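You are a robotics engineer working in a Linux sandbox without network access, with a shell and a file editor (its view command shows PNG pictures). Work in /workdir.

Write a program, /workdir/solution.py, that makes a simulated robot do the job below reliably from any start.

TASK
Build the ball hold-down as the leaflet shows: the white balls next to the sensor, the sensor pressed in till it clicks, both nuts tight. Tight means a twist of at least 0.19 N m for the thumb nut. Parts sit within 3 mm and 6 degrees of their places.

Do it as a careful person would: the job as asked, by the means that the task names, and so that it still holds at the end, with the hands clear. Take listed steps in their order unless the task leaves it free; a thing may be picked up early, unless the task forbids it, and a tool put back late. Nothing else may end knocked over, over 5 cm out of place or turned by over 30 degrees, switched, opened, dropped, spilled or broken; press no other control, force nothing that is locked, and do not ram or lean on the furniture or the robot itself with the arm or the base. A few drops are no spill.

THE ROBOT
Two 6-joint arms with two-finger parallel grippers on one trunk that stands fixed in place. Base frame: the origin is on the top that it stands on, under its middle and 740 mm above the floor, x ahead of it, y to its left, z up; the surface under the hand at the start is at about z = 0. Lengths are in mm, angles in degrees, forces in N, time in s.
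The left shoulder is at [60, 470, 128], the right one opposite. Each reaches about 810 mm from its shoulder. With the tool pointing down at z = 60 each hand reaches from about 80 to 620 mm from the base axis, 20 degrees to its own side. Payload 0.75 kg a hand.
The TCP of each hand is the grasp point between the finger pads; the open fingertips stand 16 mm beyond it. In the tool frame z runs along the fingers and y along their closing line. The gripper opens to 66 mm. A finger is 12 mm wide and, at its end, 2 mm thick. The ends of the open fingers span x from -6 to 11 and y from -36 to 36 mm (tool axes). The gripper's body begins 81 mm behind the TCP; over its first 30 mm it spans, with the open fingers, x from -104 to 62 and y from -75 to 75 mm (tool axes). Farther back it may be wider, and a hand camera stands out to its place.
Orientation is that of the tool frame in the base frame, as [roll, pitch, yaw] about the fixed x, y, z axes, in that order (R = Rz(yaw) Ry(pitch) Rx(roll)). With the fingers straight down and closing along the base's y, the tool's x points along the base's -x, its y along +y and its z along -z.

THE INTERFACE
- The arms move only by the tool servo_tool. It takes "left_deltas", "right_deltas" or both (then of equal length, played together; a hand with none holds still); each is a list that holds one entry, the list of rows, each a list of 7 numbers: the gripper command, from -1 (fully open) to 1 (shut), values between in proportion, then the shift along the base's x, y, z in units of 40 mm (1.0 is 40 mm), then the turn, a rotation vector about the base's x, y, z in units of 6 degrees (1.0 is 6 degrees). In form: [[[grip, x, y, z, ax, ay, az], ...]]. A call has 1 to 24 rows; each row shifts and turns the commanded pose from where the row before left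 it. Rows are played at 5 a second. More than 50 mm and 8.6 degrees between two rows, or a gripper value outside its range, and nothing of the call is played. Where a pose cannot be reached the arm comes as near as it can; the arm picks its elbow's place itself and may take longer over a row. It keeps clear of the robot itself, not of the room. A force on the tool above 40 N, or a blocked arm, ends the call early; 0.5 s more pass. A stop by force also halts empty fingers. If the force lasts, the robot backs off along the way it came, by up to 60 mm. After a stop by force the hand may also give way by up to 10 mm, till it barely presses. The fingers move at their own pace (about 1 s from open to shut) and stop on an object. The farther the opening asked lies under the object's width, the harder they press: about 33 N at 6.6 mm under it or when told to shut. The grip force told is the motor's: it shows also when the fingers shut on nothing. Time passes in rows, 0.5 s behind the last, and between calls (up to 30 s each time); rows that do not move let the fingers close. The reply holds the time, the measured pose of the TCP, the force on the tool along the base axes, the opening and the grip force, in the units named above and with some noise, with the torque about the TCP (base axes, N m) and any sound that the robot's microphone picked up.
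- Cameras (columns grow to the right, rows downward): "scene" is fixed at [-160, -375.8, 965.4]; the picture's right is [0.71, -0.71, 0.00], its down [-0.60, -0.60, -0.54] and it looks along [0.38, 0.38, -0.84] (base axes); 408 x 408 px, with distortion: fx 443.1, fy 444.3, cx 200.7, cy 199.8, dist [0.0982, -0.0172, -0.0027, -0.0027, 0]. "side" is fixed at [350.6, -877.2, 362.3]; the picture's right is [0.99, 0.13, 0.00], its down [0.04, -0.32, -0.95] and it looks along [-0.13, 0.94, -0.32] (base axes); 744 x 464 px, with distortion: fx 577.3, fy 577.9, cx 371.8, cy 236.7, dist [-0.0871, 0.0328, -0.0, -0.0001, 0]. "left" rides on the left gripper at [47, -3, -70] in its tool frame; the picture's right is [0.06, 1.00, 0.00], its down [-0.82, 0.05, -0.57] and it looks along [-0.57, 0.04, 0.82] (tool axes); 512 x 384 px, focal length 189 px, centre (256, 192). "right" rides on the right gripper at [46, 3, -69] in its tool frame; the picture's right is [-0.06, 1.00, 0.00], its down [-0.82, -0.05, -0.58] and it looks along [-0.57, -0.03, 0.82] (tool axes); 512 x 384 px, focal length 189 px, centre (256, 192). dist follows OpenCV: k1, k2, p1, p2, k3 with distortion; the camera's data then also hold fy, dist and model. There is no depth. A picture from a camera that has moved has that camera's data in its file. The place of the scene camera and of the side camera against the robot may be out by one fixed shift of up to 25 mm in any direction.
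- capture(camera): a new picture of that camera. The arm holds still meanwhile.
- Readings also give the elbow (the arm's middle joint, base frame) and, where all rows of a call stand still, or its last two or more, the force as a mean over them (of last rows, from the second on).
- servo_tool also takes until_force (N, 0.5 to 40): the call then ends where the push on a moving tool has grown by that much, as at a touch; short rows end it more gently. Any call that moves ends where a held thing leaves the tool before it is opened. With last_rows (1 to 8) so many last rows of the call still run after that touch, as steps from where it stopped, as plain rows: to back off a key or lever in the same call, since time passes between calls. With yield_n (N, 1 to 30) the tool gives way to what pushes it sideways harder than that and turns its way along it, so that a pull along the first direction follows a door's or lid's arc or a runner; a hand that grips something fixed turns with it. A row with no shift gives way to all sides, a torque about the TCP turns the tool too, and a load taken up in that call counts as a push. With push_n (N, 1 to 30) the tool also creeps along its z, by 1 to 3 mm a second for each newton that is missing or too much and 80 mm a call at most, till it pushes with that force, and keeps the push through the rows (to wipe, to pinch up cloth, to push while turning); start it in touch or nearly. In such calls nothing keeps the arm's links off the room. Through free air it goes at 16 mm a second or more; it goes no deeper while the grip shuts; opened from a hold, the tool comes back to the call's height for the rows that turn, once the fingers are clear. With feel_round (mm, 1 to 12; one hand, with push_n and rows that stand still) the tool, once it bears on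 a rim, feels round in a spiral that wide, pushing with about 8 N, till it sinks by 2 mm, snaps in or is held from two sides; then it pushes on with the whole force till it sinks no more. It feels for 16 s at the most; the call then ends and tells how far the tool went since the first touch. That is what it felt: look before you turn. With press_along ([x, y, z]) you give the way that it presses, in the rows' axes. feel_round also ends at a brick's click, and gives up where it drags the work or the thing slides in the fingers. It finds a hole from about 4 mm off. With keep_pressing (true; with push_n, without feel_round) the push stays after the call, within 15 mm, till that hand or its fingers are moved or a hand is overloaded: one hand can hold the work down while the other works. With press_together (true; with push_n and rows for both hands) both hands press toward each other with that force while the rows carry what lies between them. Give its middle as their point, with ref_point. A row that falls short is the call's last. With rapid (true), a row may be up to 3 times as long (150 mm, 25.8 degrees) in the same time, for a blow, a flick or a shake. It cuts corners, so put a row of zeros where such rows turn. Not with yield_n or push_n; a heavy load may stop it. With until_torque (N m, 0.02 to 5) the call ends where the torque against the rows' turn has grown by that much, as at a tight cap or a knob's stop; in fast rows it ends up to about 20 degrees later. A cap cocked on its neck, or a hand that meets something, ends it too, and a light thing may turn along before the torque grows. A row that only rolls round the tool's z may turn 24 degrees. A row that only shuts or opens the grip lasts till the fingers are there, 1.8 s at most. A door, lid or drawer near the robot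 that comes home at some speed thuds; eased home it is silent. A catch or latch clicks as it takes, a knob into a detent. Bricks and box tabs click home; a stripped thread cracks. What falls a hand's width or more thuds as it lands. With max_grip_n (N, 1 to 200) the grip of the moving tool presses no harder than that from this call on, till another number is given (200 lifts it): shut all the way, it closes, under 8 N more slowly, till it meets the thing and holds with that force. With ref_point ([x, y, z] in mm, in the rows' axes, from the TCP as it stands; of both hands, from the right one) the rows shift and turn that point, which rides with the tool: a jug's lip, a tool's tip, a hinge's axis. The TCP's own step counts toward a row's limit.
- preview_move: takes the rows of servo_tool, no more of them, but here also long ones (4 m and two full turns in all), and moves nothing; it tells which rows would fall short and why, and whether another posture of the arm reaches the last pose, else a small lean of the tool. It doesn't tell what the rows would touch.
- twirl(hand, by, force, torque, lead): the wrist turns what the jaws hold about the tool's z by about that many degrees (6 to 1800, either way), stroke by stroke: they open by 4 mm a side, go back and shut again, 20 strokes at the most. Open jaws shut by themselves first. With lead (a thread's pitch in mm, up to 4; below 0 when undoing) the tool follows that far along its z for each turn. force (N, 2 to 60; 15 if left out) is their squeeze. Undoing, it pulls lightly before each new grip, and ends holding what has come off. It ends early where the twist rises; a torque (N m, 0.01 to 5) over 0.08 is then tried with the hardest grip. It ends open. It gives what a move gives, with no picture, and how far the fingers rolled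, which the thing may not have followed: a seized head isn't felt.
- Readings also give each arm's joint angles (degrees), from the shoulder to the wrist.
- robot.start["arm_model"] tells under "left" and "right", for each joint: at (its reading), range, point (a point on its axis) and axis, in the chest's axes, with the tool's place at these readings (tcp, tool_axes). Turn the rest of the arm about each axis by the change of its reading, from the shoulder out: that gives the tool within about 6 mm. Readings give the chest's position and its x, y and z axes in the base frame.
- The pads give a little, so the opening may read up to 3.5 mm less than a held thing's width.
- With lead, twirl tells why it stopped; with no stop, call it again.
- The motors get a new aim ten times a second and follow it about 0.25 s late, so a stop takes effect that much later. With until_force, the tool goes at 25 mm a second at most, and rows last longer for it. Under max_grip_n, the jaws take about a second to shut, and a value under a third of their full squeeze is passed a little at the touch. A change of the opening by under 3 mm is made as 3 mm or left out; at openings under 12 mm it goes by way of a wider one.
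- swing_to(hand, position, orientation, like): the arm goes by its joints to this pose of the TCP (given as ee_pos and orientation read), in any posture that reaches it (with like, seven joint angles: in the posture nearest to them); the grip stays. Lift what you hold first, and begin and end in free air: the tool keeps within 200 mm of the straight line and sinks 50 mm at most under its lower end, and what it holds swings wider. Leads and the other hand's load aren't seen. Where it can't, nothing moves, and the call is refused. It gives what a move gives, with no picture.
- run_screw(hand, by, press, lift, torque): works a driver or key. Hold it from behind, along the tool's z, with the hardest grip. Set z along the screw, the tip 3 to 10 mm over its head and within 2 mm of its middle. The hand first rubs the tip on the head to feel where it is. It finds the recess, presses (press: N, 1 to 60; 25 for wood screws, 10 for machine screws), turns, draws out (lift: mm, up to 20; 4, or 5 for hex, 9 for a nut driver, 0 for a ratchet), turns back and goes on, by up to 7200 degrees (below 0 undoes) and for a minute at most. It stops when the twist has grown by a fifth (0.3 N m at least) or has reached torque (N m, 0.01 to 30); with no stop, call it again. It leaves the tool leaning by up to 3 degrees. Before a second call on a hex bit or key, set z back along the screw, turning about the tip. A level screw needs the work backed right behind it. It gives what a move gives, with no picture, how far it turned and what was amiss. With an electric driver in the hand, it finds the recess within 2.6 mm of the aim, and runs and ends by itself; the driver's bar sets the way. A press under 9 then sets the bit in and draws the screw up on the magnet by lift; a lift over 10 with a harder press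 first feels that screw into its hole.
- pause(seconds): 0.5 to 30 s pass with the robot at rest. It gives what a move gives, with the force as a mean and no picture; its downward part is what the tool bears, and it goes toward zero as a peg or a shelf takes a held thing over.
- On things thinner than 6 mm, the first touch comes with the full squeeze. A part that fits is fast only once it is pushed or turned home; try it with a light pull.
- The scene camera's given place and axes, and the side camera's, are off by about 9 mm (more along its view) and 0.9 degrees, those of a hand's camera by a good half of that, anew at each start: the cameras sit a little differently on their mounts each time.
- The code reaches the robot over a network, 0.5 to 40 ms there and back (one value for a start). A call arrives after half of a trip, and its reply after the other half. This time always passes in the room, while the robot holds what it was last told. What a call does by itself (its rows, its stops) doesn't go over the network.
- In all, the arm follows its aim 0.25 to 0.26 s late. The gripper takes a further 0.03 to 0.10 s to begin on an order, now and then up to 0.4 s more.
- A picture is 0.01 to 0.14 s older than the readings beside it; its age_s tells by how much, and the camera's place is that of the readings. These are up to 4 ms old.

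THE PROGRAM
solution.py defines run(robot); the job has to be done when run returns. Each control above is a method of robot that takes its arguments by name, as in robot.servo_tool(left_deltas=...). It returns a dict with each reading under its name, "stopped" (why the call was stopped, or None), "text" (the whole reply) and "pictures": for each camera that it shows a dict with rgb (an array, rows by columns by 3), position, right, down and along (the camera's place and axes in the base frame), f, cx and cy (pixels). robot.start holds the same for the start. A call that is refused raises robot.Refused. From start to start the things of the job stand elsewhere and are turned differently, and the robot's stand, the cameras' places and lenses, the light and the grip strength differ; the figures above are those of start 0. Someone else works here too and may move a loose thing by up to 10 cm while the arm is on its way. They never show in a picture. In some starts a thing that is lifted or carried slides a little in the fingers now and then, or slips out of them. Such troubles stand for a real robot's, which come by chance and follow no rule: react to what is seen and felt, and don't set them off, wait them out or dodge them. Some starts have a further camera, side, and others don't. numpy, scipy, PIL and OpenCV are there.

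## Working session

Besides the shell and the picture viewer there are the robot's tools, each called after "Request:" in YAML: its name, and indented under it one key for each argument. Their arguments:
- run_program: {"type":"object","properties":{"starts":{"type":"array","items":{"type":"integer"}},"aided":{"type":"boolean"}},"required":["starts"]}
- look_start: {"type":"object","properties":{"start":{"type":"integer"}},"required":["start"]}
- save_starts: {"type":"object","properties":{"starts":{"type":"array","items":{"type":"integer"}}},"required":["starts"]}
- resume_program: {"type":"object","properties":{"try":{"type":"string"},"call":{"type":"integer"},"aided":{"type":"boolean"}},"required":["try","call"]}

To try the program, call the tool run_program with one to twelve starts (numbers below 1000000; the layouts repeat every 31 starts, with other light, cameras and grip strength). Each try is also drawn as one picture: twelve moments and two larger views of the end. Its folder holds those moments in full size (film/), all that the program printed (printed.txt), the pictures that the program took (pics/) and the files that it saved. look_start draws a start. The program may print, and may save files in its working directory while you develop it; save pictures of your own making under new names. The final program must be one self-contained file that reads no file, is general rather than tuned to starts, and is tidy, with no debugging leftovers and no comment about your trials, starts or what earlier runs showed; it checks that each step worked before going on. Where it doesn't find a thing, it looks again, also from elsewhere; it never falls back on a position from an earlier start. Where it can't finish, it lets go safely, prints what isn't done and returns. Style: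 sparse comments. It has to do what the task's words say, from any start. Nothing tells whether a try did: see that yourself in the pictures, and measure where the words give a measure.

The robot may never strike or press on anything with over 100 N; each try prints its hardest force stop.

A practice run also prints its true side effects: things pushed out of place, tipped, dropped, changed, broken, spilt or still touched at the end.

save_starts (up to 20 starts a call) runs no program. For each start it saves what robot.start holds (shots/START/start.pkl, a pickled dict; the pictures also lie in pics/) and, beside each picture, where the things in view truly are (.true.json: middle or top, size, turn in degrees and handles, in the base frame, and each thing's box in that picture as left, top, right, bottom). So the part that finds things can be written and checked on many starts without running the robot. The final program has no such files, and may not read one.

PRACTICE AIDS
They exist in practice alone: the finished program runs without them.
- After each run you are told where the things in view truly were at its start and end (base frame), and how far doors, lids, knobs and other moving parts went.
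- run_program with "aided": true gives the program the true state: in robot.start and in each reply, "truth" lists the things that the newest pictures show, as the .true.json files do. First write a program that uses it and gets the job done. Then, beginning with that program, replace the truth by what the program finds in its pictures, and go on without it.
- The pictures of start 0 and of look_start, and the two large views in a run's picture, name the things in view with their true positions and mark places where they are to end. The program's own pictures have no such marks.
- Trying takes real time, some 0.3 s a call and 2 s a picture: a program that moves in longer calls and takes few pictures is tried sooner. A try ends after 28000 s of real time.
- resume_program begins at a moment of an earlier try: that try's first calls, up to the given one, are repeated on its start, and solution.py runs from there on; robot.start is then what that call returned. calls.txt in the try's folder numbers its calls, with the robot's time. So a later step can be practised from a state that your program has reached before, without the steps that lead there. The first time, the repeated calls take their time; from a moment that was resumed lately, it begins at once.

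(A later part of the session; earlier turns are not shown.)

Request:
run_program:
  starts: [166,167,168,169,170,171,172,173,174,177,179,181]

```text
start 166: the program ran to its end; ended at 1070 s after 696 calls; force stops 0; side effects: none; picture: runs/047_start166/film.png
truly, at the start (base frame, mm): ball carrier middle [251.0, 16.0, 31.0], turned -93.0 degrees; ball cup middle [73.0, 198.0, 11.0], turned -163.0 degrees; ball cup middle [367.0, -93.0, 11.0], turned 42.0 degrees; ball cup middle [117.0, 11.0, 11.0], turned 134.0 degrees; ball cup middle [185.0, 486.0, 11.0], turned -16.0 degrees; ball cup middle [401.0, 89.0, 11.0], turned 172.0 degrees; ball cup middle [323.0, 211.0, 11.0], turned -164.0 degrees; steel ball middle [133.0, -165.0, 22.0], turned -93.0 degrees; steel ball middle [65.0, -108.0, 25.0], turned -91.0 degrees; steel ball middle [261.0, -323.0, 13.0], turned 98.0 degrees; steel ball middle [83.0, -162.0, 22.0], turned -93.0 degrees; nylon ball middle [277.0, -150.0, 13.0], turned 8.0 degrees; nylon ball middle [200.0, -271.0, 13.0], turned -121.0 degrees; ball cover middle [437.0, 368.0, 14.0], turned -86.0 degrees; thumb nut middle [406.0, -212.0, 7.0], turned -177.0 degrees; thumb nut middle [311.0, -321.0, 7.0], turned -80.0 degrees
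truly, at the end (base frame, mm): ball carrier middle [244.0, 13.0, 31.0], turned -95.0 degrees; ball cup middle [214.0, -19.0, 25.0], turned -174.0 degrees; ball cup middle [219.0, 35.0, 25.0], turned 31.0 degrees; ball cup middle [268.0, -23.0, 25.0], turned -158.0 degrees; ball cup middle [223.0, 88.0, 25.0], turned -50.0 degrees; ball cup middle [273.0, 30.0, 25.0], turned -140.0 degrees; ball cup middle [277.0, 84.0, 25.0], turned -169.0 degrees; steel ball middle [223.0, 88.0, 23.0], turned -51.0 degrees; steel ball middle [273.0, 30.0, 23.0], turned -73.0 degrees; steel ball middle [219.0, 35.0, 23.0], turned 180.0 degrees; steel ball middle [277.0, 84.0, 23.0], turned -62.0 degrees; nylon ball middle [214.0, -19.0, 23.0], turned 8.0 degrees; nylon ball middle [268.0, -23.0, 23.0], turned -123.0 degrees; ball cover middle [245.0, 33.0, 54.0], turned -95.0 degrees; thumb nut middle [253.0, 126.0, 52.0], turned -113.0 degrees; thumb nut middle [238.0, -61.0, 52.0], turned -65.0 degrees
the left arm was stopped on its way
the left arm was stopped on its way
the left arm was stopped on its way
the sensor clicked home
the nut is not in the hand
a nut took a twist of 0.26 N m
a nut took a twist of 0.28 N m
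all steps gone through

start 167: the program ran to its end; ended at 965 s after 687 calls; force stops 0; side effects: none; picture: runs/047_start167/film.png
truly, at the start (base frame, mm): ball carrier middle [386.0, 15.0, 31.0], turned 105.0 degrees; ball cup middle [106.0, 341.0, 11.0], turned -65.0 degrees; ball cup middle [242.0, 216.0, 11.0], turned -11.0 degrees; ball cup middle [141.0, 1.0, 11.0], turned -131.0 degrees; ball cup middle [213.0, 305.0, 11.0], turned -130.0 degrees; ball cup middle [272.0, 415.0, 11.0], turned 85.0 degrees; ball cup middle [218.0, 134.0, 11.0], turned 3.0 degrees; steel ball middle [367.0, -185.0, 13.0], turned 75.0 degrees; steel ball middle [241.0, -40.0, 13.0], turned 15.0 degrees; steel ball middle [278.0, -343.0, 25.0], turned 162.0 degrees; steel ball middle [219.0, -280.0, 22.0], turned -82.0 degrees; nylon ball middle [256.0, -108.0, 13.0], turned -135.0 degrees; nylon ball middle [226.0, -329.0, 22.0], turned -82.0 degrees; ball cover middle [419.0, 333.0, 14.0], turned -91.0 degrees; thumb nut middle [348.0, -249.0, 7.0], turned 90.0 degrees; thumb nut middle [444.0, -168.0, 7.0], turned -172.0 degrees
truly, at the end (base frame, mm): ball carrier middle [385.0, 13.0, 31.0], turned 104.0 degrees; ball cup middle [429.0, -52.0, 25.0], turned -87.0 degrees; ball cup middle [364.0, -12.0, 25.0], turned -34.0 degrees; ball cup middle [377.0, -65.0, 25.0], turned -111.0 degrees; ball cup middle [351.0, 40.0, 25.0], turned -159.0 degrees; ball cup middle [416.0, 1.0, 25.0], turned -117.0 degrees; ball cup middle [403.0, 53.0, 25.0], turned 73.0 degrees; steel ball middle [364.0, -12.0, 23.0], turned 74.0 degrees; steel ball middle [377.0, -65.0, 23.0], turned 35.0 degrees; steel ball middle [429.0, -52.0, 23.0],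 turned -121.0 degrees; steel ball middle [416.0, 1.0, 23.0], turned -105.0 degrees; nylon ball middle [403.0, 53.0, 23.0], turned -134.0 degrees; nylon ball middle [351.0, 40.0, 23.0], turned -54.0 degrees; ball cover middle [390.0, -6.0, 54.0], turned -76.0 degrees; thumb nut middle [412.0, -97.0, 52.0], turned 120.0 degrees; thumb nut middle [367.0, 85.0, 52.0], turned -133.0 degrees
the sensor clicked home
a nut took a twist of 0.23 N m
a nut took a twist of 0.23 N m
all steps gone through

start 168: the program ran to its end; ended at 872 s after 579 calls; force stops 0; side effects: none; picture: runs/047_start168/film.png
truly, at the start (base frame, mm): ball carrier middle [260.0, 45.0, 31.0], turned -90.0 degrees; ball cup middle [124.0, 37.0, 11.0], turned -167.0 degrees; ball cup middle [261.0, 264.0, 11.0], turned -23.0 degrees; ball cup middle [369.0, 176.0, 11.0], turned 147.0 degrees; ball cup middle [69.0, 152.0, 11.0], turned -33.0 degrees; ball cup middle [145.0, 241.0, 11.0], turned 18.0 degrees; ball cup middle [258.0, 348.0, 11.0], turned -23.0 degrees; steel ball middle [209.0, -196.0, 25.0], turned -135.0 degrees; steel ball middle [99.0, -104.0, 13.0], turned -56.0 degrees; steel ball middle [205.0, -265.0, 25.0], turned 16.0 degrees; steel ball middle [50.0, -175.0, 13.0], turned -48.0 degrees; nylon ball middle [152.0, -65.0, 13.0], turned 74.0 degrees; nylon ball middle [117.0, -216.0, 13.0], turned -40.0 degrees; ball cover middle [392.0, 418.0, 14.0], turned -65.0 degrees; thumb nut middle [401.0, 17.0, 7.0], turned -162.0 degrees; thumb nut middle [320.0, -259.0, 7.0], turned 88.0 degrees
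truly, at the end (base frame, mm): ball carrier middle [253.0, 42.0, 31.0], turned -91.0 degrees; ball cup middle [280.0, 7.0, 25.0], turned -139.0 degrees; ball cup middle [227.0, 62.0, 25.0], turned -44.0 degrees; ball cup middle [228.0, 116.0, 25.0], turned 103.0 degrees; ball cup middle [281.0, 61.0, 25.0], turned -46.0 degrees; ball cup middle [282.0, 115.0, 25.0], turned 29.0 degrees; ball cup middle [226.0, 8.0, 25.0], turned -34.0 degrees; steel ball middle [227.0, 62.0, 23.0], turned -121.0 degrees; steel ball middle [281.0, 61.0, 23.0], turned -2.0 degrees; steel ball middle [228.0, 116.0, 23.0], turned 35.0 degrees; steel ball middle [282.0, 115.0, 23.0], turned -69.0 degrees; nylon ball middle [226.0, 8.0, 23.0], turned 113.0 degrees; nylon ball middle [280.0, 7.0, 23.0], turned -20.0 degrees; ball cover middle [254.0, 61.0, 53.0], turned -91.0 degrees; thumb nut middle [255.0, 156.0, 52.0], turned 117.0 degrees; thumb nut middle [252.0, -32.0, 52.0], turned 126.0 degrees
the sensor clicked home
the left arm was stopped on its way
a nut took a twist of 0.29 N m
a nut took a twist of 0.35 N m
all steps gone through

start 169: the program ran to its end; ended at 1084 s after 684 calls; force stops 0; side effects: none; picture: runs/047_start169/film.png
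truly, at the start (base frame, mm): ball carrier middle [286.0, 24.0, 31.0], turned -152.0 degrees; ball cup middle [137.0, 287.0, 11.0], turned 23.0 degrees; ball cup middle [240.0, 195.0, 11.0], turned -75.0 degrees; ball cup middle [77.0, 157.0, 11.0], turned 41.0 degrees; ball cup middle [477.0, 235.0, 11.0], turned -100.0 degrees; ball cup middle [46.0, 307.0, 11.0], turned 172.0 degrees; ball cup middle [300.0, 477.0, 11.0], turned 121.0 degrees; steel ball middle [253.0, -207.0, 25.0], turned -32.0 degrees; steel ball middle [205.0, -145.0, 22.0], turned -109.0 degrees; steel ball middle [328.0, -245.0, 13.0], turned -34.0 degrees; steel ball middle [188.0, -193.0, 22.0], turned -109.0 degrees; nylon ball middle [355.0, -195.0, 13.0], turned -98.0 degrees; nylon ball middle [189.0, -249.0, 25.0], turned 114.0 degrees; ball cover middle [362.0, 274.0, 14.0], turned -77.0 degrees; thumb nut middle [397.0, -144.0, 7.0], turned 46.0 degrees; thumb nut middle [464.0, -178.0, 7.0], turned 52.0 degrees
truly, at the end (base frame, mm): ball carrier middle [286.0, 23.0, 31.0], turned -148.0 degrees; ball cup middle [316.0, 11.0, 25.0], turned 18.0 degrees; ball cup middle [288.0, 56.0, 25.0], turned -71.0 degrees; ball cup middle [333.0, 85.0, 25.0], turned 105.0 degrees; ball cup middle [271.0, -18.0, 25.0], turned 65.0 degrees; ball cup middle [362.0, 39.0, 25.0], turned -15.0 degrees; ball cup middle [242.0, 28.0, 25.0], turned -46.0 degrees; steel ball middle [333.0, 85.0, 23.0], turned -26.0 degrees; steel ball middle [288.0, 56.0, 23.0], turned -98.0 degrees; steel ball middle [316.0, 11.0, 23.0], turned -2.0 degrees; steel ball middle [362.0, 39.0, 23.0], turned -126.0 degrees; nylon ball middle [242.0, 28.0, 23.0], turned -97.0 degrees; nylon ball middle [271.0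, -18.0, 23.0], turned 79.0 degrees; ball cover middle [302.0, 34.0, 53.0], turned 32.0 degrees; thumb nut middle [223.0, -16.0, 52.0], turned 76.0 degrees; thumb nut middle [382.0, 84.0, 52.0], turned 65.0 degrees
the cup is not where it was seen
the right arm was stopped on its way
the sensor clicked home
a nut took a twist of 0.31 N m
a nut took a twist of 0.39 N m
all steps gone through

start 170: the program ran to its end; ended at 1041 s after 699 calls; force stops 0; side effects: none; picture: runs/047_start170/film.png
truly, at the start (base frame, mm): ball carrier middle [267.0, -10.0, 31.0], turned -176.0 degrees; ball cup middle [172.0, 314.0, 11.0], turned 26.0 degrees; ball cup middle [261.0, 224.0, 11.0], turned -93.0 degrees; ball cup middle [394.0, 172.0, 11.0], turned 91.0 degrees; ball cup middle [114.0, 148.0, 11.0], turned 114.0 degrees; ball cup middle [20.0, 282.0, 11.0], turned 96.0 degrees; ball cup middle [370.0, 268.0, 11.0], turned -102.0 degrees; steel ball middle [265.0, -264.0, 25.0], turned 8.0 degrees; steel ball middle [356.0, -108.0, 13.0], turned 6.0 degrees; steel ball middle [310.0, -412.0, 13.0], turned -41.0 degrees; steel ball middle [99.0, -195.0, 13.0], turned -27.0 degrees; nylon ball middle [355.0, -170.0, 13.0], turned 156.0 degrees; nylon ball middle [133.0, -335.0, 13.0], turned -25.0 degrees; ball cover middle [466.0, 408.0, 14.0], turned 140.0 degrees; thumb nut middle [457.0, -248.0, 7.0], turned -112.0 degrees; thumb nut middle [403.0, -205.0, 7.0], turned 17.0 degrees
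truly, at the end (base frame, mm): ball carrier middle [264.0, -11.0, 31.0], turned -172.0 degrees; ball cup middle [287.0, -35.0, 25.0], turned 68.0 degrees; ball cup middle [280.0, 18.0, 25.0], turned -98.0 degrees; ball cup middle [333.0, 25.0, 25.0], turned 124.0 degrees; ball cup middle [227.0, 11.0, 25.0], turned 47.0 degrees; ball cup middle [341.0, -28.0, 25.0], turned -101.0 degrees; ball cup middle [234.0, -43.0, 25.0], turned 88.0 degrees; steel ball middle [287.0, -35.0, 23.0], turned 30.0 degrees; steel ball middle [333.0, 25.0, 23.0], turned -12.0 degrees; steel ball middle [341.0, -28.0, 23.0], turned -16.0 degrees; steel ball middle [280.0, 18.0, 23.0], turned -44.0 degrees; nylon ball middle [227.0, 11.0, 23.0], turned -167.0 degrees; nylon ball middle [234.0, -43.0, 23.0], turned 34.0 degrees; ball cover middle [283.0, -8.0, 53.0], turned -172.0 degrees; thumb nut middle [377.0, 4.0, 52.0], turned -116.0 degrees; thumb nut middle [191.0, -22.0, 52.0], turned -21.0 degrees
the left arm was stopped on its way
the fingers missed the cup
the left arm was stopped on its way
the sensor clicked home
a nut took a twist of 0.33 N m
a nut took a twist of 0.27 N m
all steps gone through

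start 171: the program ran to its end; ended at 984 s after 640 calls; force stops 0; side effects: none; picture: runs/047_start171/film.png
truly, at the start (base frame, mm): ball carrier middle [347.0, 48.0, 31.0], turned -93.0 degrees; ball cup middle [243.0, 479.0, 11.0], turned 34.0 degrees; ball cup middle [157.0, 194.0, 11.0], turned 13.0 degrees; ball cup middle [175.0, 389.0, 11.0], turned 170.0 degrees; ball cup middle [237.0, 174.0, 11.0], turned -137.0 degrees; ball cup middle [588.0, 270.0, 11.0], turned 158.0 degrees; ball cup middle [242.0, 386.0, 11.0], turned 122.0 degrees; steel ball middle [312.0, -221.0, 22.0], turned -86.0 degrees; steel ball middle [163.0, -104.0, 13.0], turned 98.0 degrees; steel ball middle [333.0, -291.0, 25.0], turned 46.0 degrees; steel ball middle [262.0, -225.0, 22.0], turned -86.0 degrees; nylon ball middle [211.0, -117.0, 13.0], turned 117.0 degrees; nylon ball middle [222.0, -377.0, 13.0], turned 101.0 degrees; ball cover middle [348.0, 338.0, 14.0], turned -88.0 degrees; thumb nut middle [424.0, -162.0, 7.0], turned 14.0 degrees; thumb nut middle [394.0, -250.0, 7.0], turned -104.0 degrees
truly, at the end (base frame, mm): ball carrier middle [339.0, 46.0, 31.0], turned -95.0 degrees; ball cup middle [368.0, 63.0, 25.0], turned -6.0 degrees; ball cup middle [372.0, 117.0, 25.0], turned 30.0 degrees; ball cup middle [363.0, 10.0, 25.0], turned -126.0 degrees; ball cup middle [309.0, 14.0, 25.0], turned -168.0 degrees; ball cup middle [319.0, 122.0, 25.0], turned -64.0 degrees; ball cup middle [314.0, 68.0, 25.0], turned 61.0 degrees; steel ball middle [319.0, 122.0, 23.0], turned -47.0 degrees; steel ball middle [314.0, 68.0, 23.0], turned 109.0 degrees; steel ball middle [368.0, 63.0, 23.0], turned 28.0 degrees; steel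 ball middle [372.0, 117.0, 23.0], turned -71.0 degrees; nylon ball middle [363.0, 10.0, 23.0], turned 67.0 degrees; nylon ball middle [309.0, 14.0, 23.0], turned 177.0 degrees; ball cover middle [340.0, 66.0, 53.0], turned -95.0 degrees; thumb nut middle [349.0, 159.0, 52.0], turned -59.0 degrees; thumb nut middle [333.0, -28.0, 52.0], turned 123.0 degrees
the cup is not in the hand
the cup is not where it was seen
the sensor clicked home
a nut took a twist of 0.34 N m
a nut took a twist of 0.34 N m
all steps gone through

start 172: the program ran to its end; ended at 980 s after 629 calls; force stops 0; side effects: none; picture: runs/047_start172/film.png
truly, at the start (base frame, mm): ball carrier middle [283.0, 16.0, 31.0], turned -86.0 degrees; ball cup middle [211.0, 246.0, 11.0], turned -93.0 degrees; ball cup middle [132.0, -38.0, 11.0], turned 36.0 degrees; ball cup middle [321.0, 198.0, 11.0], turned -143.0 degrees; ball cup middle [226.0, 355.0, 11.0], turned 55.0 degrees; ball cup middle [145.0, 64.0, 11.0], turned -123.0 degrees; ball cup middle [91.0, 336.0, 11.0], turned -174.0 degrees; steel ball middle [290.0, -270.0, 22.0], turned -90.0 degrees; steel ball middle [240.0, -220.0, 22.0], turned -90.0 degrees; steel ball middle [384.0, -255.0, 13.0], turned 148.0 degrees; steel ball middle [176.0, -155.0, 13.0], turned -164.0 degrees; nylon ball middle [290.0, -171.0, 13.0], turned -114.0 degrees; nylon ball middle [334.0, -395.0, 13.0], turned 39.0 degrees; ball cover middle [498.0, 271.0, 14.0], turned 71.0 degrees; thumb nut middle [364.0, -163.0, 7.0], turned -56.0 degrees; thumb nut middle [450.0, -239.0, 7.0], turned 91.0 degrees
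truly, at the end (base frame, mm): ball carrier middle [279.0, 21.0, 31.0], turned -86.0 degrees; ball cup middle [300.0, 96.0, 25.0], turned -97.0 degrees; ball cup middle [255.0, -16.0, 25.0], turned 20.0 degrees; ball cup middle [305.0, 42.0, 25.0], turned -102.0 degrees; ball cup middle [251.0, 38.0, 25.0], turned 4.0 degrees; ball cup middle [309.0, -12.0, 25.0], turned -106.0 degrees; ball cup middle [246.0, 92.0, 25.0], turned 128.0 degrees; steel ball middle [246.0, 92.0, 23.0], turned -70.0 degrees; steel ball middle [300.0, 96.0, 23.0], turned -85.0 degrees; steel ball middle [305.0, 42.0, 23.0], turned -152.0 degrees; steel ball middle [251.0, 38.0, 23.0], turned 176.0 degrees; nylon ball middle [255.0, -16.0, 23.0], turned -94.0 degrees; nylon ball middle [309.0, -12.0, 23.0], turned 85.0 degrees; ball cover middle [278.0, 40.0, 53.0], turned -86.0 degrees; thumb nut middle [285.0, -54.0, 52.0], turned -56.0 degrees; thumb nut middle [271.0, 134.0, 52.0], turned 85.0 degrees
the right arm was stopped on its way
the sensor is not in the hand
the sensor clicked home
a nut took a twist of 0.28 N m
a nut took a twist of 0.32 N m
all steps gone through

start 173: the program ran to its end; ended at 917 s after 612 calls; force stops 0; side effects: none; picture: runs/047_start173/film.png
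truly, at the start (base frame, mm): ball carrier middle [318.0, -19.0, 31.0], turned -88.0 degrees; ball cup middle [228.0, 215.0, 11.0], turned 85.0 degrees; ball cup middle [296.0, 184.0, 11.0], turned 83.0 degrees; ball cup middle [159.0, 169.0, 11.0], turned -127.0 degrees; ball cup middle [168.0, 300.0, 11.0], turned -175.0 degrees; ball cup middle [541.0, 250.0, 11.0], turned 109.0 degrees; ball cup middle [158.0, -48.0, 11.0], turned 5.0 degrees; steel ball middle [290.0, -270.0, 22.0], turned -90.0 degrees; steel ball middle [164.0, -118.0, 13.0], turned -73.0 degrees; steel ball middle [290.0, -320.0, 22.0], turned -90.0 degrees; steel ball middle [74.0, -198.0, 13.0], turned 42.0 degrees; nylon ball middle [276.0, -143.0, 13.0], turned 95.0 degrees; nylon ball middle [234.0, -312.0, 25.0], turned 38.0 degrees; ball cover middle [395.0, 290.0, 14.0], turned -90.0 degrees; thumb nut middle [409.0, -77.0, 7.0], turned 31.0 degrees; thumb nut middle [508.0, -293.0, 7.0], turned -63.0 degrees
truly, at the end (base frame, mm): ball carrier middle [307.0, -22.0, 31.0], turned -89.0 degrees; ball cup middle [280.0, -57.0, 25.0], turned 75.0 degrees; ball cup middle [279.0, 51.0, 25.0], turned -18.0 degrees; ball cup middle [334.0, -2.0, 25.0], turned -99.0 degrees; ball cup middle [333.0, 51.0, 25.0], turned 164.0 degrees; ball cup middle [334.0, -56.0, 25.0], turned 128.0 degrees; ball cup middle [279.0, -3.0, 25.0], turned -19.0 degrees; steel ball middle [279.0, 51.0, 23.0], turned -112.0 degrees; steel ball middle [279.0, -3.0, 23.0], turned -96.0 degrees; steel ball middle [333.0, 51.0, 23.0], turned -33.0 degrees; steel ball middle [334.0, -2.0, 23.0], turned 15.0 degrees; nylon ball middle [280.0, -57.0, 23.0], turned 151.0 degrees; nylon ball middle [334.0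, -56.0, 23.0], turned 54.0 degrees; ball cover middle [306.0, -2.0, 54.0], turned -89.0 degrees; thumb nut middle [308.0, -97.0, 52.0], turned 69.0 degrees; thumb nut middle [305.0, 91.0, 52.0], turned -90.0 degrees
the sensor clicked home
a nut took a twist of 0.26 N m
a nut took a twist of 0.23 N m
all steps gone through

start 174: the program ran to its end; ended at 931 s after 643 calls; force stops 0; side effects: none; picture: runs/047_start174/film.png
truly, at the start (base frame, mm): ball carrier middle [265.0, 16.0, 31.0], turned -173.0 degrees; ball cup middle [195.0, 356.0, 11.0], turned -103.0 degrees; ball cup middle [218.0, 171.0, 11.0], turned -105.0 degrees; ball cup middle [59.0, 226.0, 11.0], turned 139.0 degrees; ball cup middle [289.0, 207.0, 11.0], turned 106.0 degrees; ball cup middle [119.0, 163.0, 11.0], turned -90.0 degrees; ball cup middle [368.0, 153.0, 11.0], turned -29.0 degrees; steel ball middle [240.0, -220.0, 22.0], turned -90.0 degrees; steel ball middle [95.0, -37.0, 13.0], turned -68.0 degrees; steel ball middle [224.0, -290.0, 25.0], turned -127.0 degrees; steel ball middle [78.0, -107.0, 13.0], turned -72.0 degrees; nylon ball middle [230.0, -110.0, 13.0], turned -65.0 degrees; nylon ball middle [88.0, -265.0, 13.0], turned 43.0 degrees; ball cover middle [365.0, 387.0, 14.0], turned 81.0 degrees; thumb nut middle [285.0, -92.0, 7.0], turned 73.0 degrees; thumb nut middle [352.0, -189.0, 7.0], turned -126.0 degrees
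truly, at the end (base frame, mm): ball carrier middle [256.0, 25.0, 31.0], turned -163.0 degrees; ball cup middle [334.0, 21.0, 25.0], turned 6.0 degrees; ball cup middle [215.0, 41.0, 25.0], turned -166.0 degrees; ball cup middle [267.0, 57.0, 25.0], turned 168.0 degrees; ball cup middle [231.0, -11.0, 25.0], turned 117.0 degrees; ball cup middle [283.0, 5.0, 25.0], turned -81.0 degrees; ball cup middle [319.0, 72.0, 25.0], turned 62.0 degrees; steel ball middle [283.0, 5.0, 23.0], turned -88.0 degrees; steel ball middle [319.0, 72.0, 23.0], turned -68.0 degrees; steel ball middle [267.0, 57.0, 23.0], turned -95.0 degrees; steel ball middle [334.0, 21.0, 23.0], turned -41.0 degrees; nylon ball middle [231.0, -11.0, 23.0], turned -12.0 degrees; nylon ball middle [215.0, 41.0, 23.0], turned 11.0 degrees; ball cover middle [275.0, 31.0, 53.0], turned -163.0 degrees; thumb nut middle [365.0, 58.0, 52.0], turned 61.0 degrees; thumb nut middle [185.0, 4.0, 52.0], turned -168.0 degrees
the sensor clicked home
a nut took a twist of 0.29 N m
a nut took a twist of 0.33 N m
all steps gone through

start 177: the program ran to its end; ended at 945 s after 611 calls; force stops 0; side effects: none; picture: runs/047_start177/film.png
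truly, at the start (base frame, mm): ball carrier middle [295.0, 10.0, 31.0], turned -174.0 degrees; ball cup middle [176.0, -179.0, 11.0], turned -125.0 degrees; ball cup middle [416.0, -137.0, 11.0], turned 78.0 degrees; ball cup middle [291.0, 390.0, 11.0], turned -115.0 degrees; ball cup middle [467.0, 236.0, 11.0], turned -58.0 degrees; ball cup middle [165.0, 253.0, 11.0], turned -114.0 degrees; ball cup middle [30.0, 87.0, 11.0], turned -178.0 degrees; steel ball middle [239.0, -170.0, 13.0], turned 46.0 degrees; steel ball middle [142.0, -313.0, 25.0], turned -55.0 degrees; steel ball middle [243.0, -366.0, 22.0], turned -60.0 degrees; steel ball middle [209.0, -340.0, 25.0], turned 118.0 degrees; nylon ball middle [276.0, -124.0, 13.0], turned -85.0 degrees; nylon ball middle [200.0, -391.0, 22.0], turned -60.0 degrees; ball cover middle [338.0, 231.0, 14.0], turned -98.0 degrees; thumb nut middle [323.0, -235.0, 7.0], turned -50.0 degrees; thumb nut middle [390.0, -257.0, 7.0], turned 42.0 degrees
truly, at the end (base frame, mm): ball carrier middle [293.0, 16.0, 31.0], turned -175.0 degrees; ball cup middle [261.0, -14.0, 25.0], turned -168.0 degrees; ball cup middle [315.0, -10.0, 25.0], turned 70.0 degrees; ball cup middle [256.0, 40.0, 25.0], turned 146.0 degrees; ball cup middle [310.0, 44.0, 25.0], turned -99.0 degrees; ball cup middle [364.0, 49.0, 25.0], turned -68.0 degrees; ball cup middle [369.0, -5.0, 25.0], turned -89.0 degrees; steel ball middle [315.0, -10.0, 23.0], turned 39.0 degrees; steel ball middle [364.0, 49.0, 23.0], turned -48.0 degrees; steel ball middle [310.0, 44.0, 23.0], turned -2.0 degrees; steel ball middle [369.0, -5.0, 23.0], turned 117.0 degrees; nylon ball middle [261.0, -14.0, 23.0], turned -23.0 degrees; nylon ball middle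 [256.0, 40.0, 23.0], turned -41.0 degrees; ball cover middle [312.0, 17.0, 53.0], turned 5.0 degrees; thumb nut middle [219.0, 9.0, 52.0], turned -32.0 degrees; thumb nut middle [406.0, 25.0, 52.0], turned 40.0 degrees
the cup is not where it was seen
the sensor clicked home
a nut took a twist of 0.33 N m
a nut took a twist of 0.29 N m
all steps gone through

start 179: the program ran to its end; ended at 863 s after 553 calls; force stops 0; side effects: none; picture: runs/047_start179/film.png
truly, at the start (base frame, mm): ball carrier middle [275.0, 123.0, 31.0], turned 19.0 degrees; ball cup middle [200.0, 265.0, 11.0], turned -87.0 degrees; ball cup middle [262.0, 305.0, 11.0], turned 98.0 degrees; ball cup middle [134.0, -19.0, 11.0], turned -88.0 degrees; ball cup middle [206.0, 419.0, 11.0], turned -63.0 degrees; ball cup middle [84.0, 242.0, 11.0], turned -108.0 degrees; ball cup middle [83.0, 337.0, 11.0], turned -7.0 degrees; steel ball middle [205.0, -214.0, 22.0], turned -91.0 degrees; steel ball middle [191.0, -44.0, 13.0], turned 67.0 degrees; steel ball middle [225.0, -264.0, 25.0], turned -22.0 degrees; steel ball middle [155.0, -214.0, 22.0], turned -91.0 degrees; nylon ball middle [221.0, -171.0, 25.0], turned -93.0 degrees; nylon ball middle [294.0, -309.0, 13.0], turned 61.0 degrees; ball cover middle [378.0, 443.0, 14.0], turned 71.0 degrees; thumb nut middle [315.0, -237.0, 7.0], turned 62.0 degrees; thumb nut middle [364.0, -117.0, 7.0], turned 124.0 degrees
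truly, at the end (base frame, mm): ball carrier middle [275.0, 127.0, 31.0], turned 17.0 degrees; ball cup middle [299.0, 163.0, 25.0], turned -27.0 degrees; ball cup middle [264.0, 95.0, 25.0], turned 37.0 degrees; ball cup middle [213.0, 79.0, 25.0], turned -71.0 degrees; ball cup middle [315.0, 112.0, 25.0], turned -165.0 degrees; ball cup middle [248.0, 147.0, 25.0], turned -91.0 degrees; ball cup middle [196.0, 131.0, 25.0], turned 41.0 degrees; steel ball middle [196.0, 131.0, 23.0], turned -86.0 degrees; steel ball middle [248.0, 147.0, 23.0], turned 85.0 degrees; steel ball middle [213.0, 79.0, 23.0], turned -39.0 degrees; steel ball middle [264.0, 95.0, 23.0], turned -51.0 degrees; nylon ball middle [315.0, 112.0, 23.0], turned -94.0 degrees; nylon ball middle [299.0, 163.0, 23.0], turned 43.0 degrees; ball cover middle [256.0, 122.0, 53.0], turned 17.0 degrees; thumb nut middle [166.0, 93.0, 52.0], turned 13.0 degrees; thumb nut middle [346.0, 150.0, 52.0], turned -117.0 degrees
the sensor clicked home
a nut took a twist of 0.29 N m
a nut took a twist of 0.37 N m
all steps gone through

start 181: the program ran to its end; ended at 1209 s after 836 calls; force stops 0; side effects: none; picture: runs/047_start181/film.png
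truly, at the start (base frame, mm): ball carrier middle [329.0, -53.0, 31.0], turned -19.0 degrees; ball cup middle [154.0, 95.0, 11.0], turned 61.0 degrees; ball cup middle [344.0, 87.0, 11.0], turned 73.0 degrees; ball cup middle [269.0, 113.0, 11.0], turned 121.0 degrees; ball cup middle [371.0, 175.0, 11.0], turned -110.0 degrees; ball cup middle [169.0, 386.0, 11.0], turned -180.0 degrees; ball cup middle [251.0, 370.0, 11.0], turned -109.0 degrees; steel ball middle [290.0, -270.0, 22.0], turned -90.0 degrees; steel ball middle [100.0, -126.0, 13.0], turned -21.0 degrees; steel ball middle [410.0, -431.0, 13.0], turned -41.0 degrees; steel ball middle [221.0, -302.0, 25.0], turned 59.0 degrees; nylon ball middle [394.0, -249.0, 13.0], turned -85.0 degrees; nylon ball middle [169.0, -347.0, 13.0], turned -50.0 degrees; ball cover middle [383.0, 385.0, 14.0], turned -91.0 degrees; thumb nut middle [408.0, -192.0, 7.0], turned 65.0 degrees; thumb nut middle [416.0, -264.0, 7.0], turned 165.0 degrees
truly, at the end (base frame, mm): ball carrier middle [322.0, -56.0, 31.0], turned -20.0 degrees; ball cup middle [313.0, -24.0, 25.0], turned 111.0 degrees; ball cup middle [294.0, -75.0, 25.0], turned 63.0 degrees; ball cup middle [244.0, -56.0, 25.0], turned 100.0 degrees; ball cup middle [364.0, -43.0, 25.0], turned -101.0 degrees; ball cup middle [345.0, -94.0, 25.0], turned 158.0 degrees; ball cup middle [262.0, -6.0, 25.0], turned -100.0 degrees; steel ball middle [313.0, -24.0, 23.0], turned -68.0 degrees; steel ball middle [262.0, -6.0, 23.0], turned -43.0 degrees; steel ball middle [244.0, -56.0, 23.0], turned 55.0 degrees; steel ball middle [294.0, -75.0, 23.0], turned 77.0 degrees; nylon ball middle [345.0, -94.0, 23.0], turned -45.0 degrees; nylon ball middle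 [364.0, -43.0, 23.0], turned 30.0 degrees; ball cover middle [304.0, -49.0, 53.0], turned -20.0 degrees; thumb nut middle [215.0, -17.0, 52.0], turned 31.0 degrees; thumb nut middle [392.0, -82.0, 52.0], turned 73.0 degrees
the sensor does not go in
the sensor clicked home
a nut took a twist of 0.22 N m
a nut took a twist of 0.22 N m
all steps gone through
```

View /workdir/runs/047_start181/film.png

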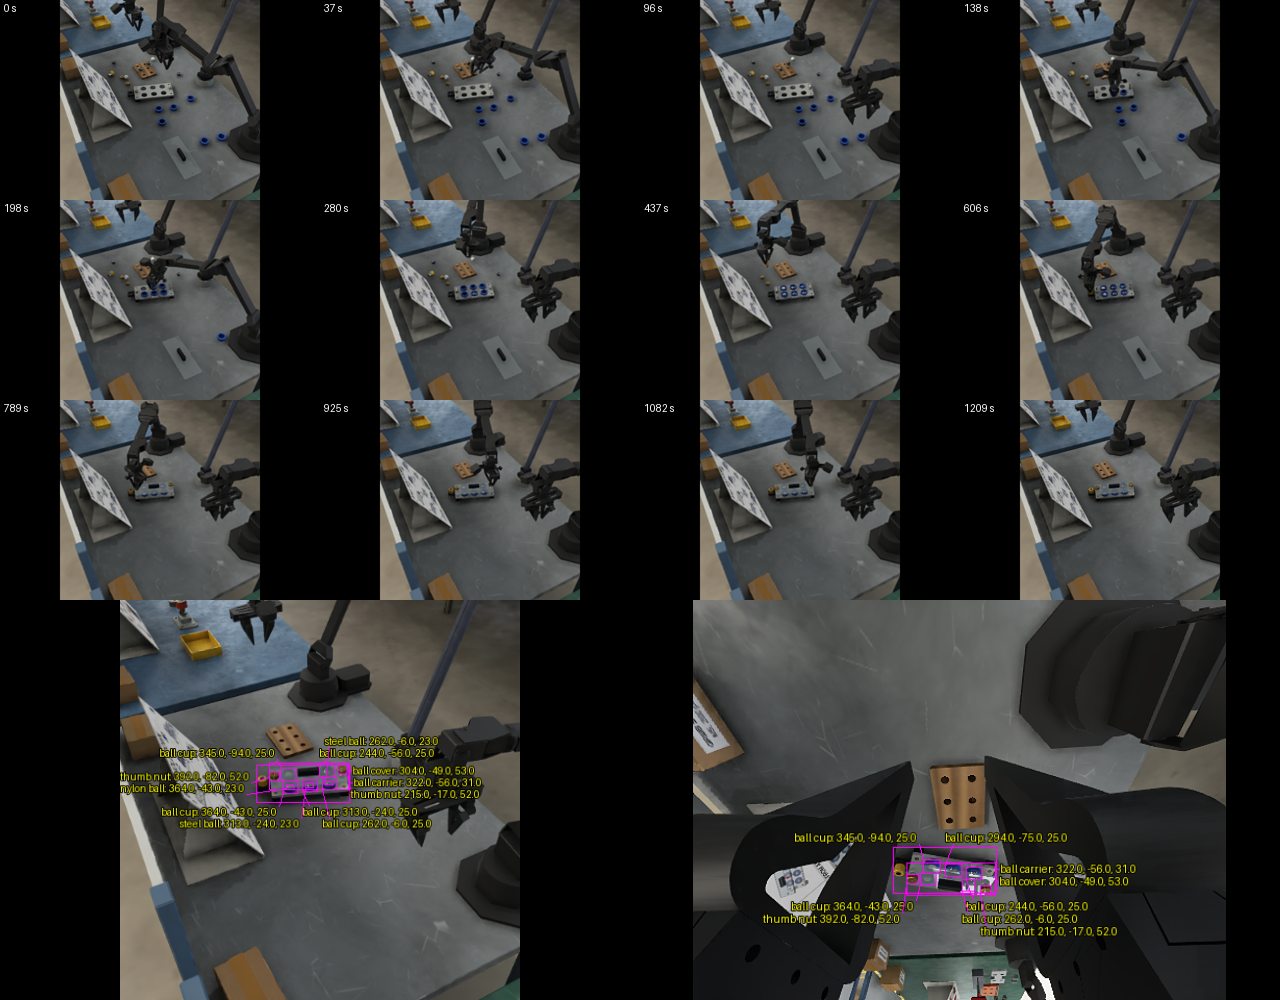

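```bash
cd /workdir; cp -r src src_047; ls runs/047_start181 | head -20; grep -hE "twists|TROUBLE|pressed|relay|examined|refit" runs/047_start181/log.txt | cut -c1-220 | head -30
```

```text
calls.txt
film
film.png
log.pkl
log.txt
pics
printed.txt
solution.py
  123 relay cup left [165.7 388.8  17. ] [230. 180.  17.] 0.0
  261 relay sensor right [ 465.4 -321.1   13. ] [ 470. -420.   28.] 0.0
  332 TROUBLE the sensor does not go in right [429.  -74.1  61.5] 24.8 None
  350 examined sensor [ 440. -420.   28.] (array([ 440.8, -419.3,   28. ]), 0, 0) 
  379 pressed 15 [ -0.1  -3.6 -15.8] True
  542 twists 0.12 0.15 0.24 0.17 0.16 0.14 0.13 0.13 0.22 0.22 0.21 0.18 best 0.221 
  559 twists 0.21 0.19 0.14 0.15 0.10 0.08 0.17 0.18 0.19 0.15 0.13 0.12 best 0.199 
  575 twists 0.16 0.12 0.13 0.08 0.13 0.18 0.25 0.18 0.15 0.08 0.10 0.08 best 0.218 
  682 twists 0.10 0.15 0.13 0.16 0.15 0.10 0.10 0.10 0.12 0.13 0.24 0.18 best 0.209 
  700 twists 0.17 0.21 0.17 0.13 0.10 0.08 0.05 0.11 0.17 0.22 0.17 0.14 best 0.199 
  718 twists 0.17 0.15 0.09 0.10 0.07 0.12 0.12 0.15 0.19 0.09 0.11 0.12 best 0.171 
  735 twists 0.12 0.09 0.06 0.10 0.13 0.15 0.14 0.18 0.08 0.13 0.12 0.17 best 0.162 
  751 twists 0.08 0.05 0.14 0.17 0.16 0.08 0.13 0.11 0.10 0.19 0.24 0.19 best 0.220 
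  768 twists 0.15 0.17 0.17 0.16 0.13 0.14 0.16 0.16 0.23 0.18 0.17 0.14 best 0.206 
  798 twists 0.12 0.15 0.17 0.20 0.23 0.21 0.15 0.16 0.12 best 0.221 
  811 twists 0.19 0.18 0.24 0.20 0.23 0.15 0.09 best 0.222 
  829 twists 0.18 0.20 0.19 0.14 0.13 0.11 0.10 0.16 0.26 0.18 0.16 0.12 best 0.222 
```

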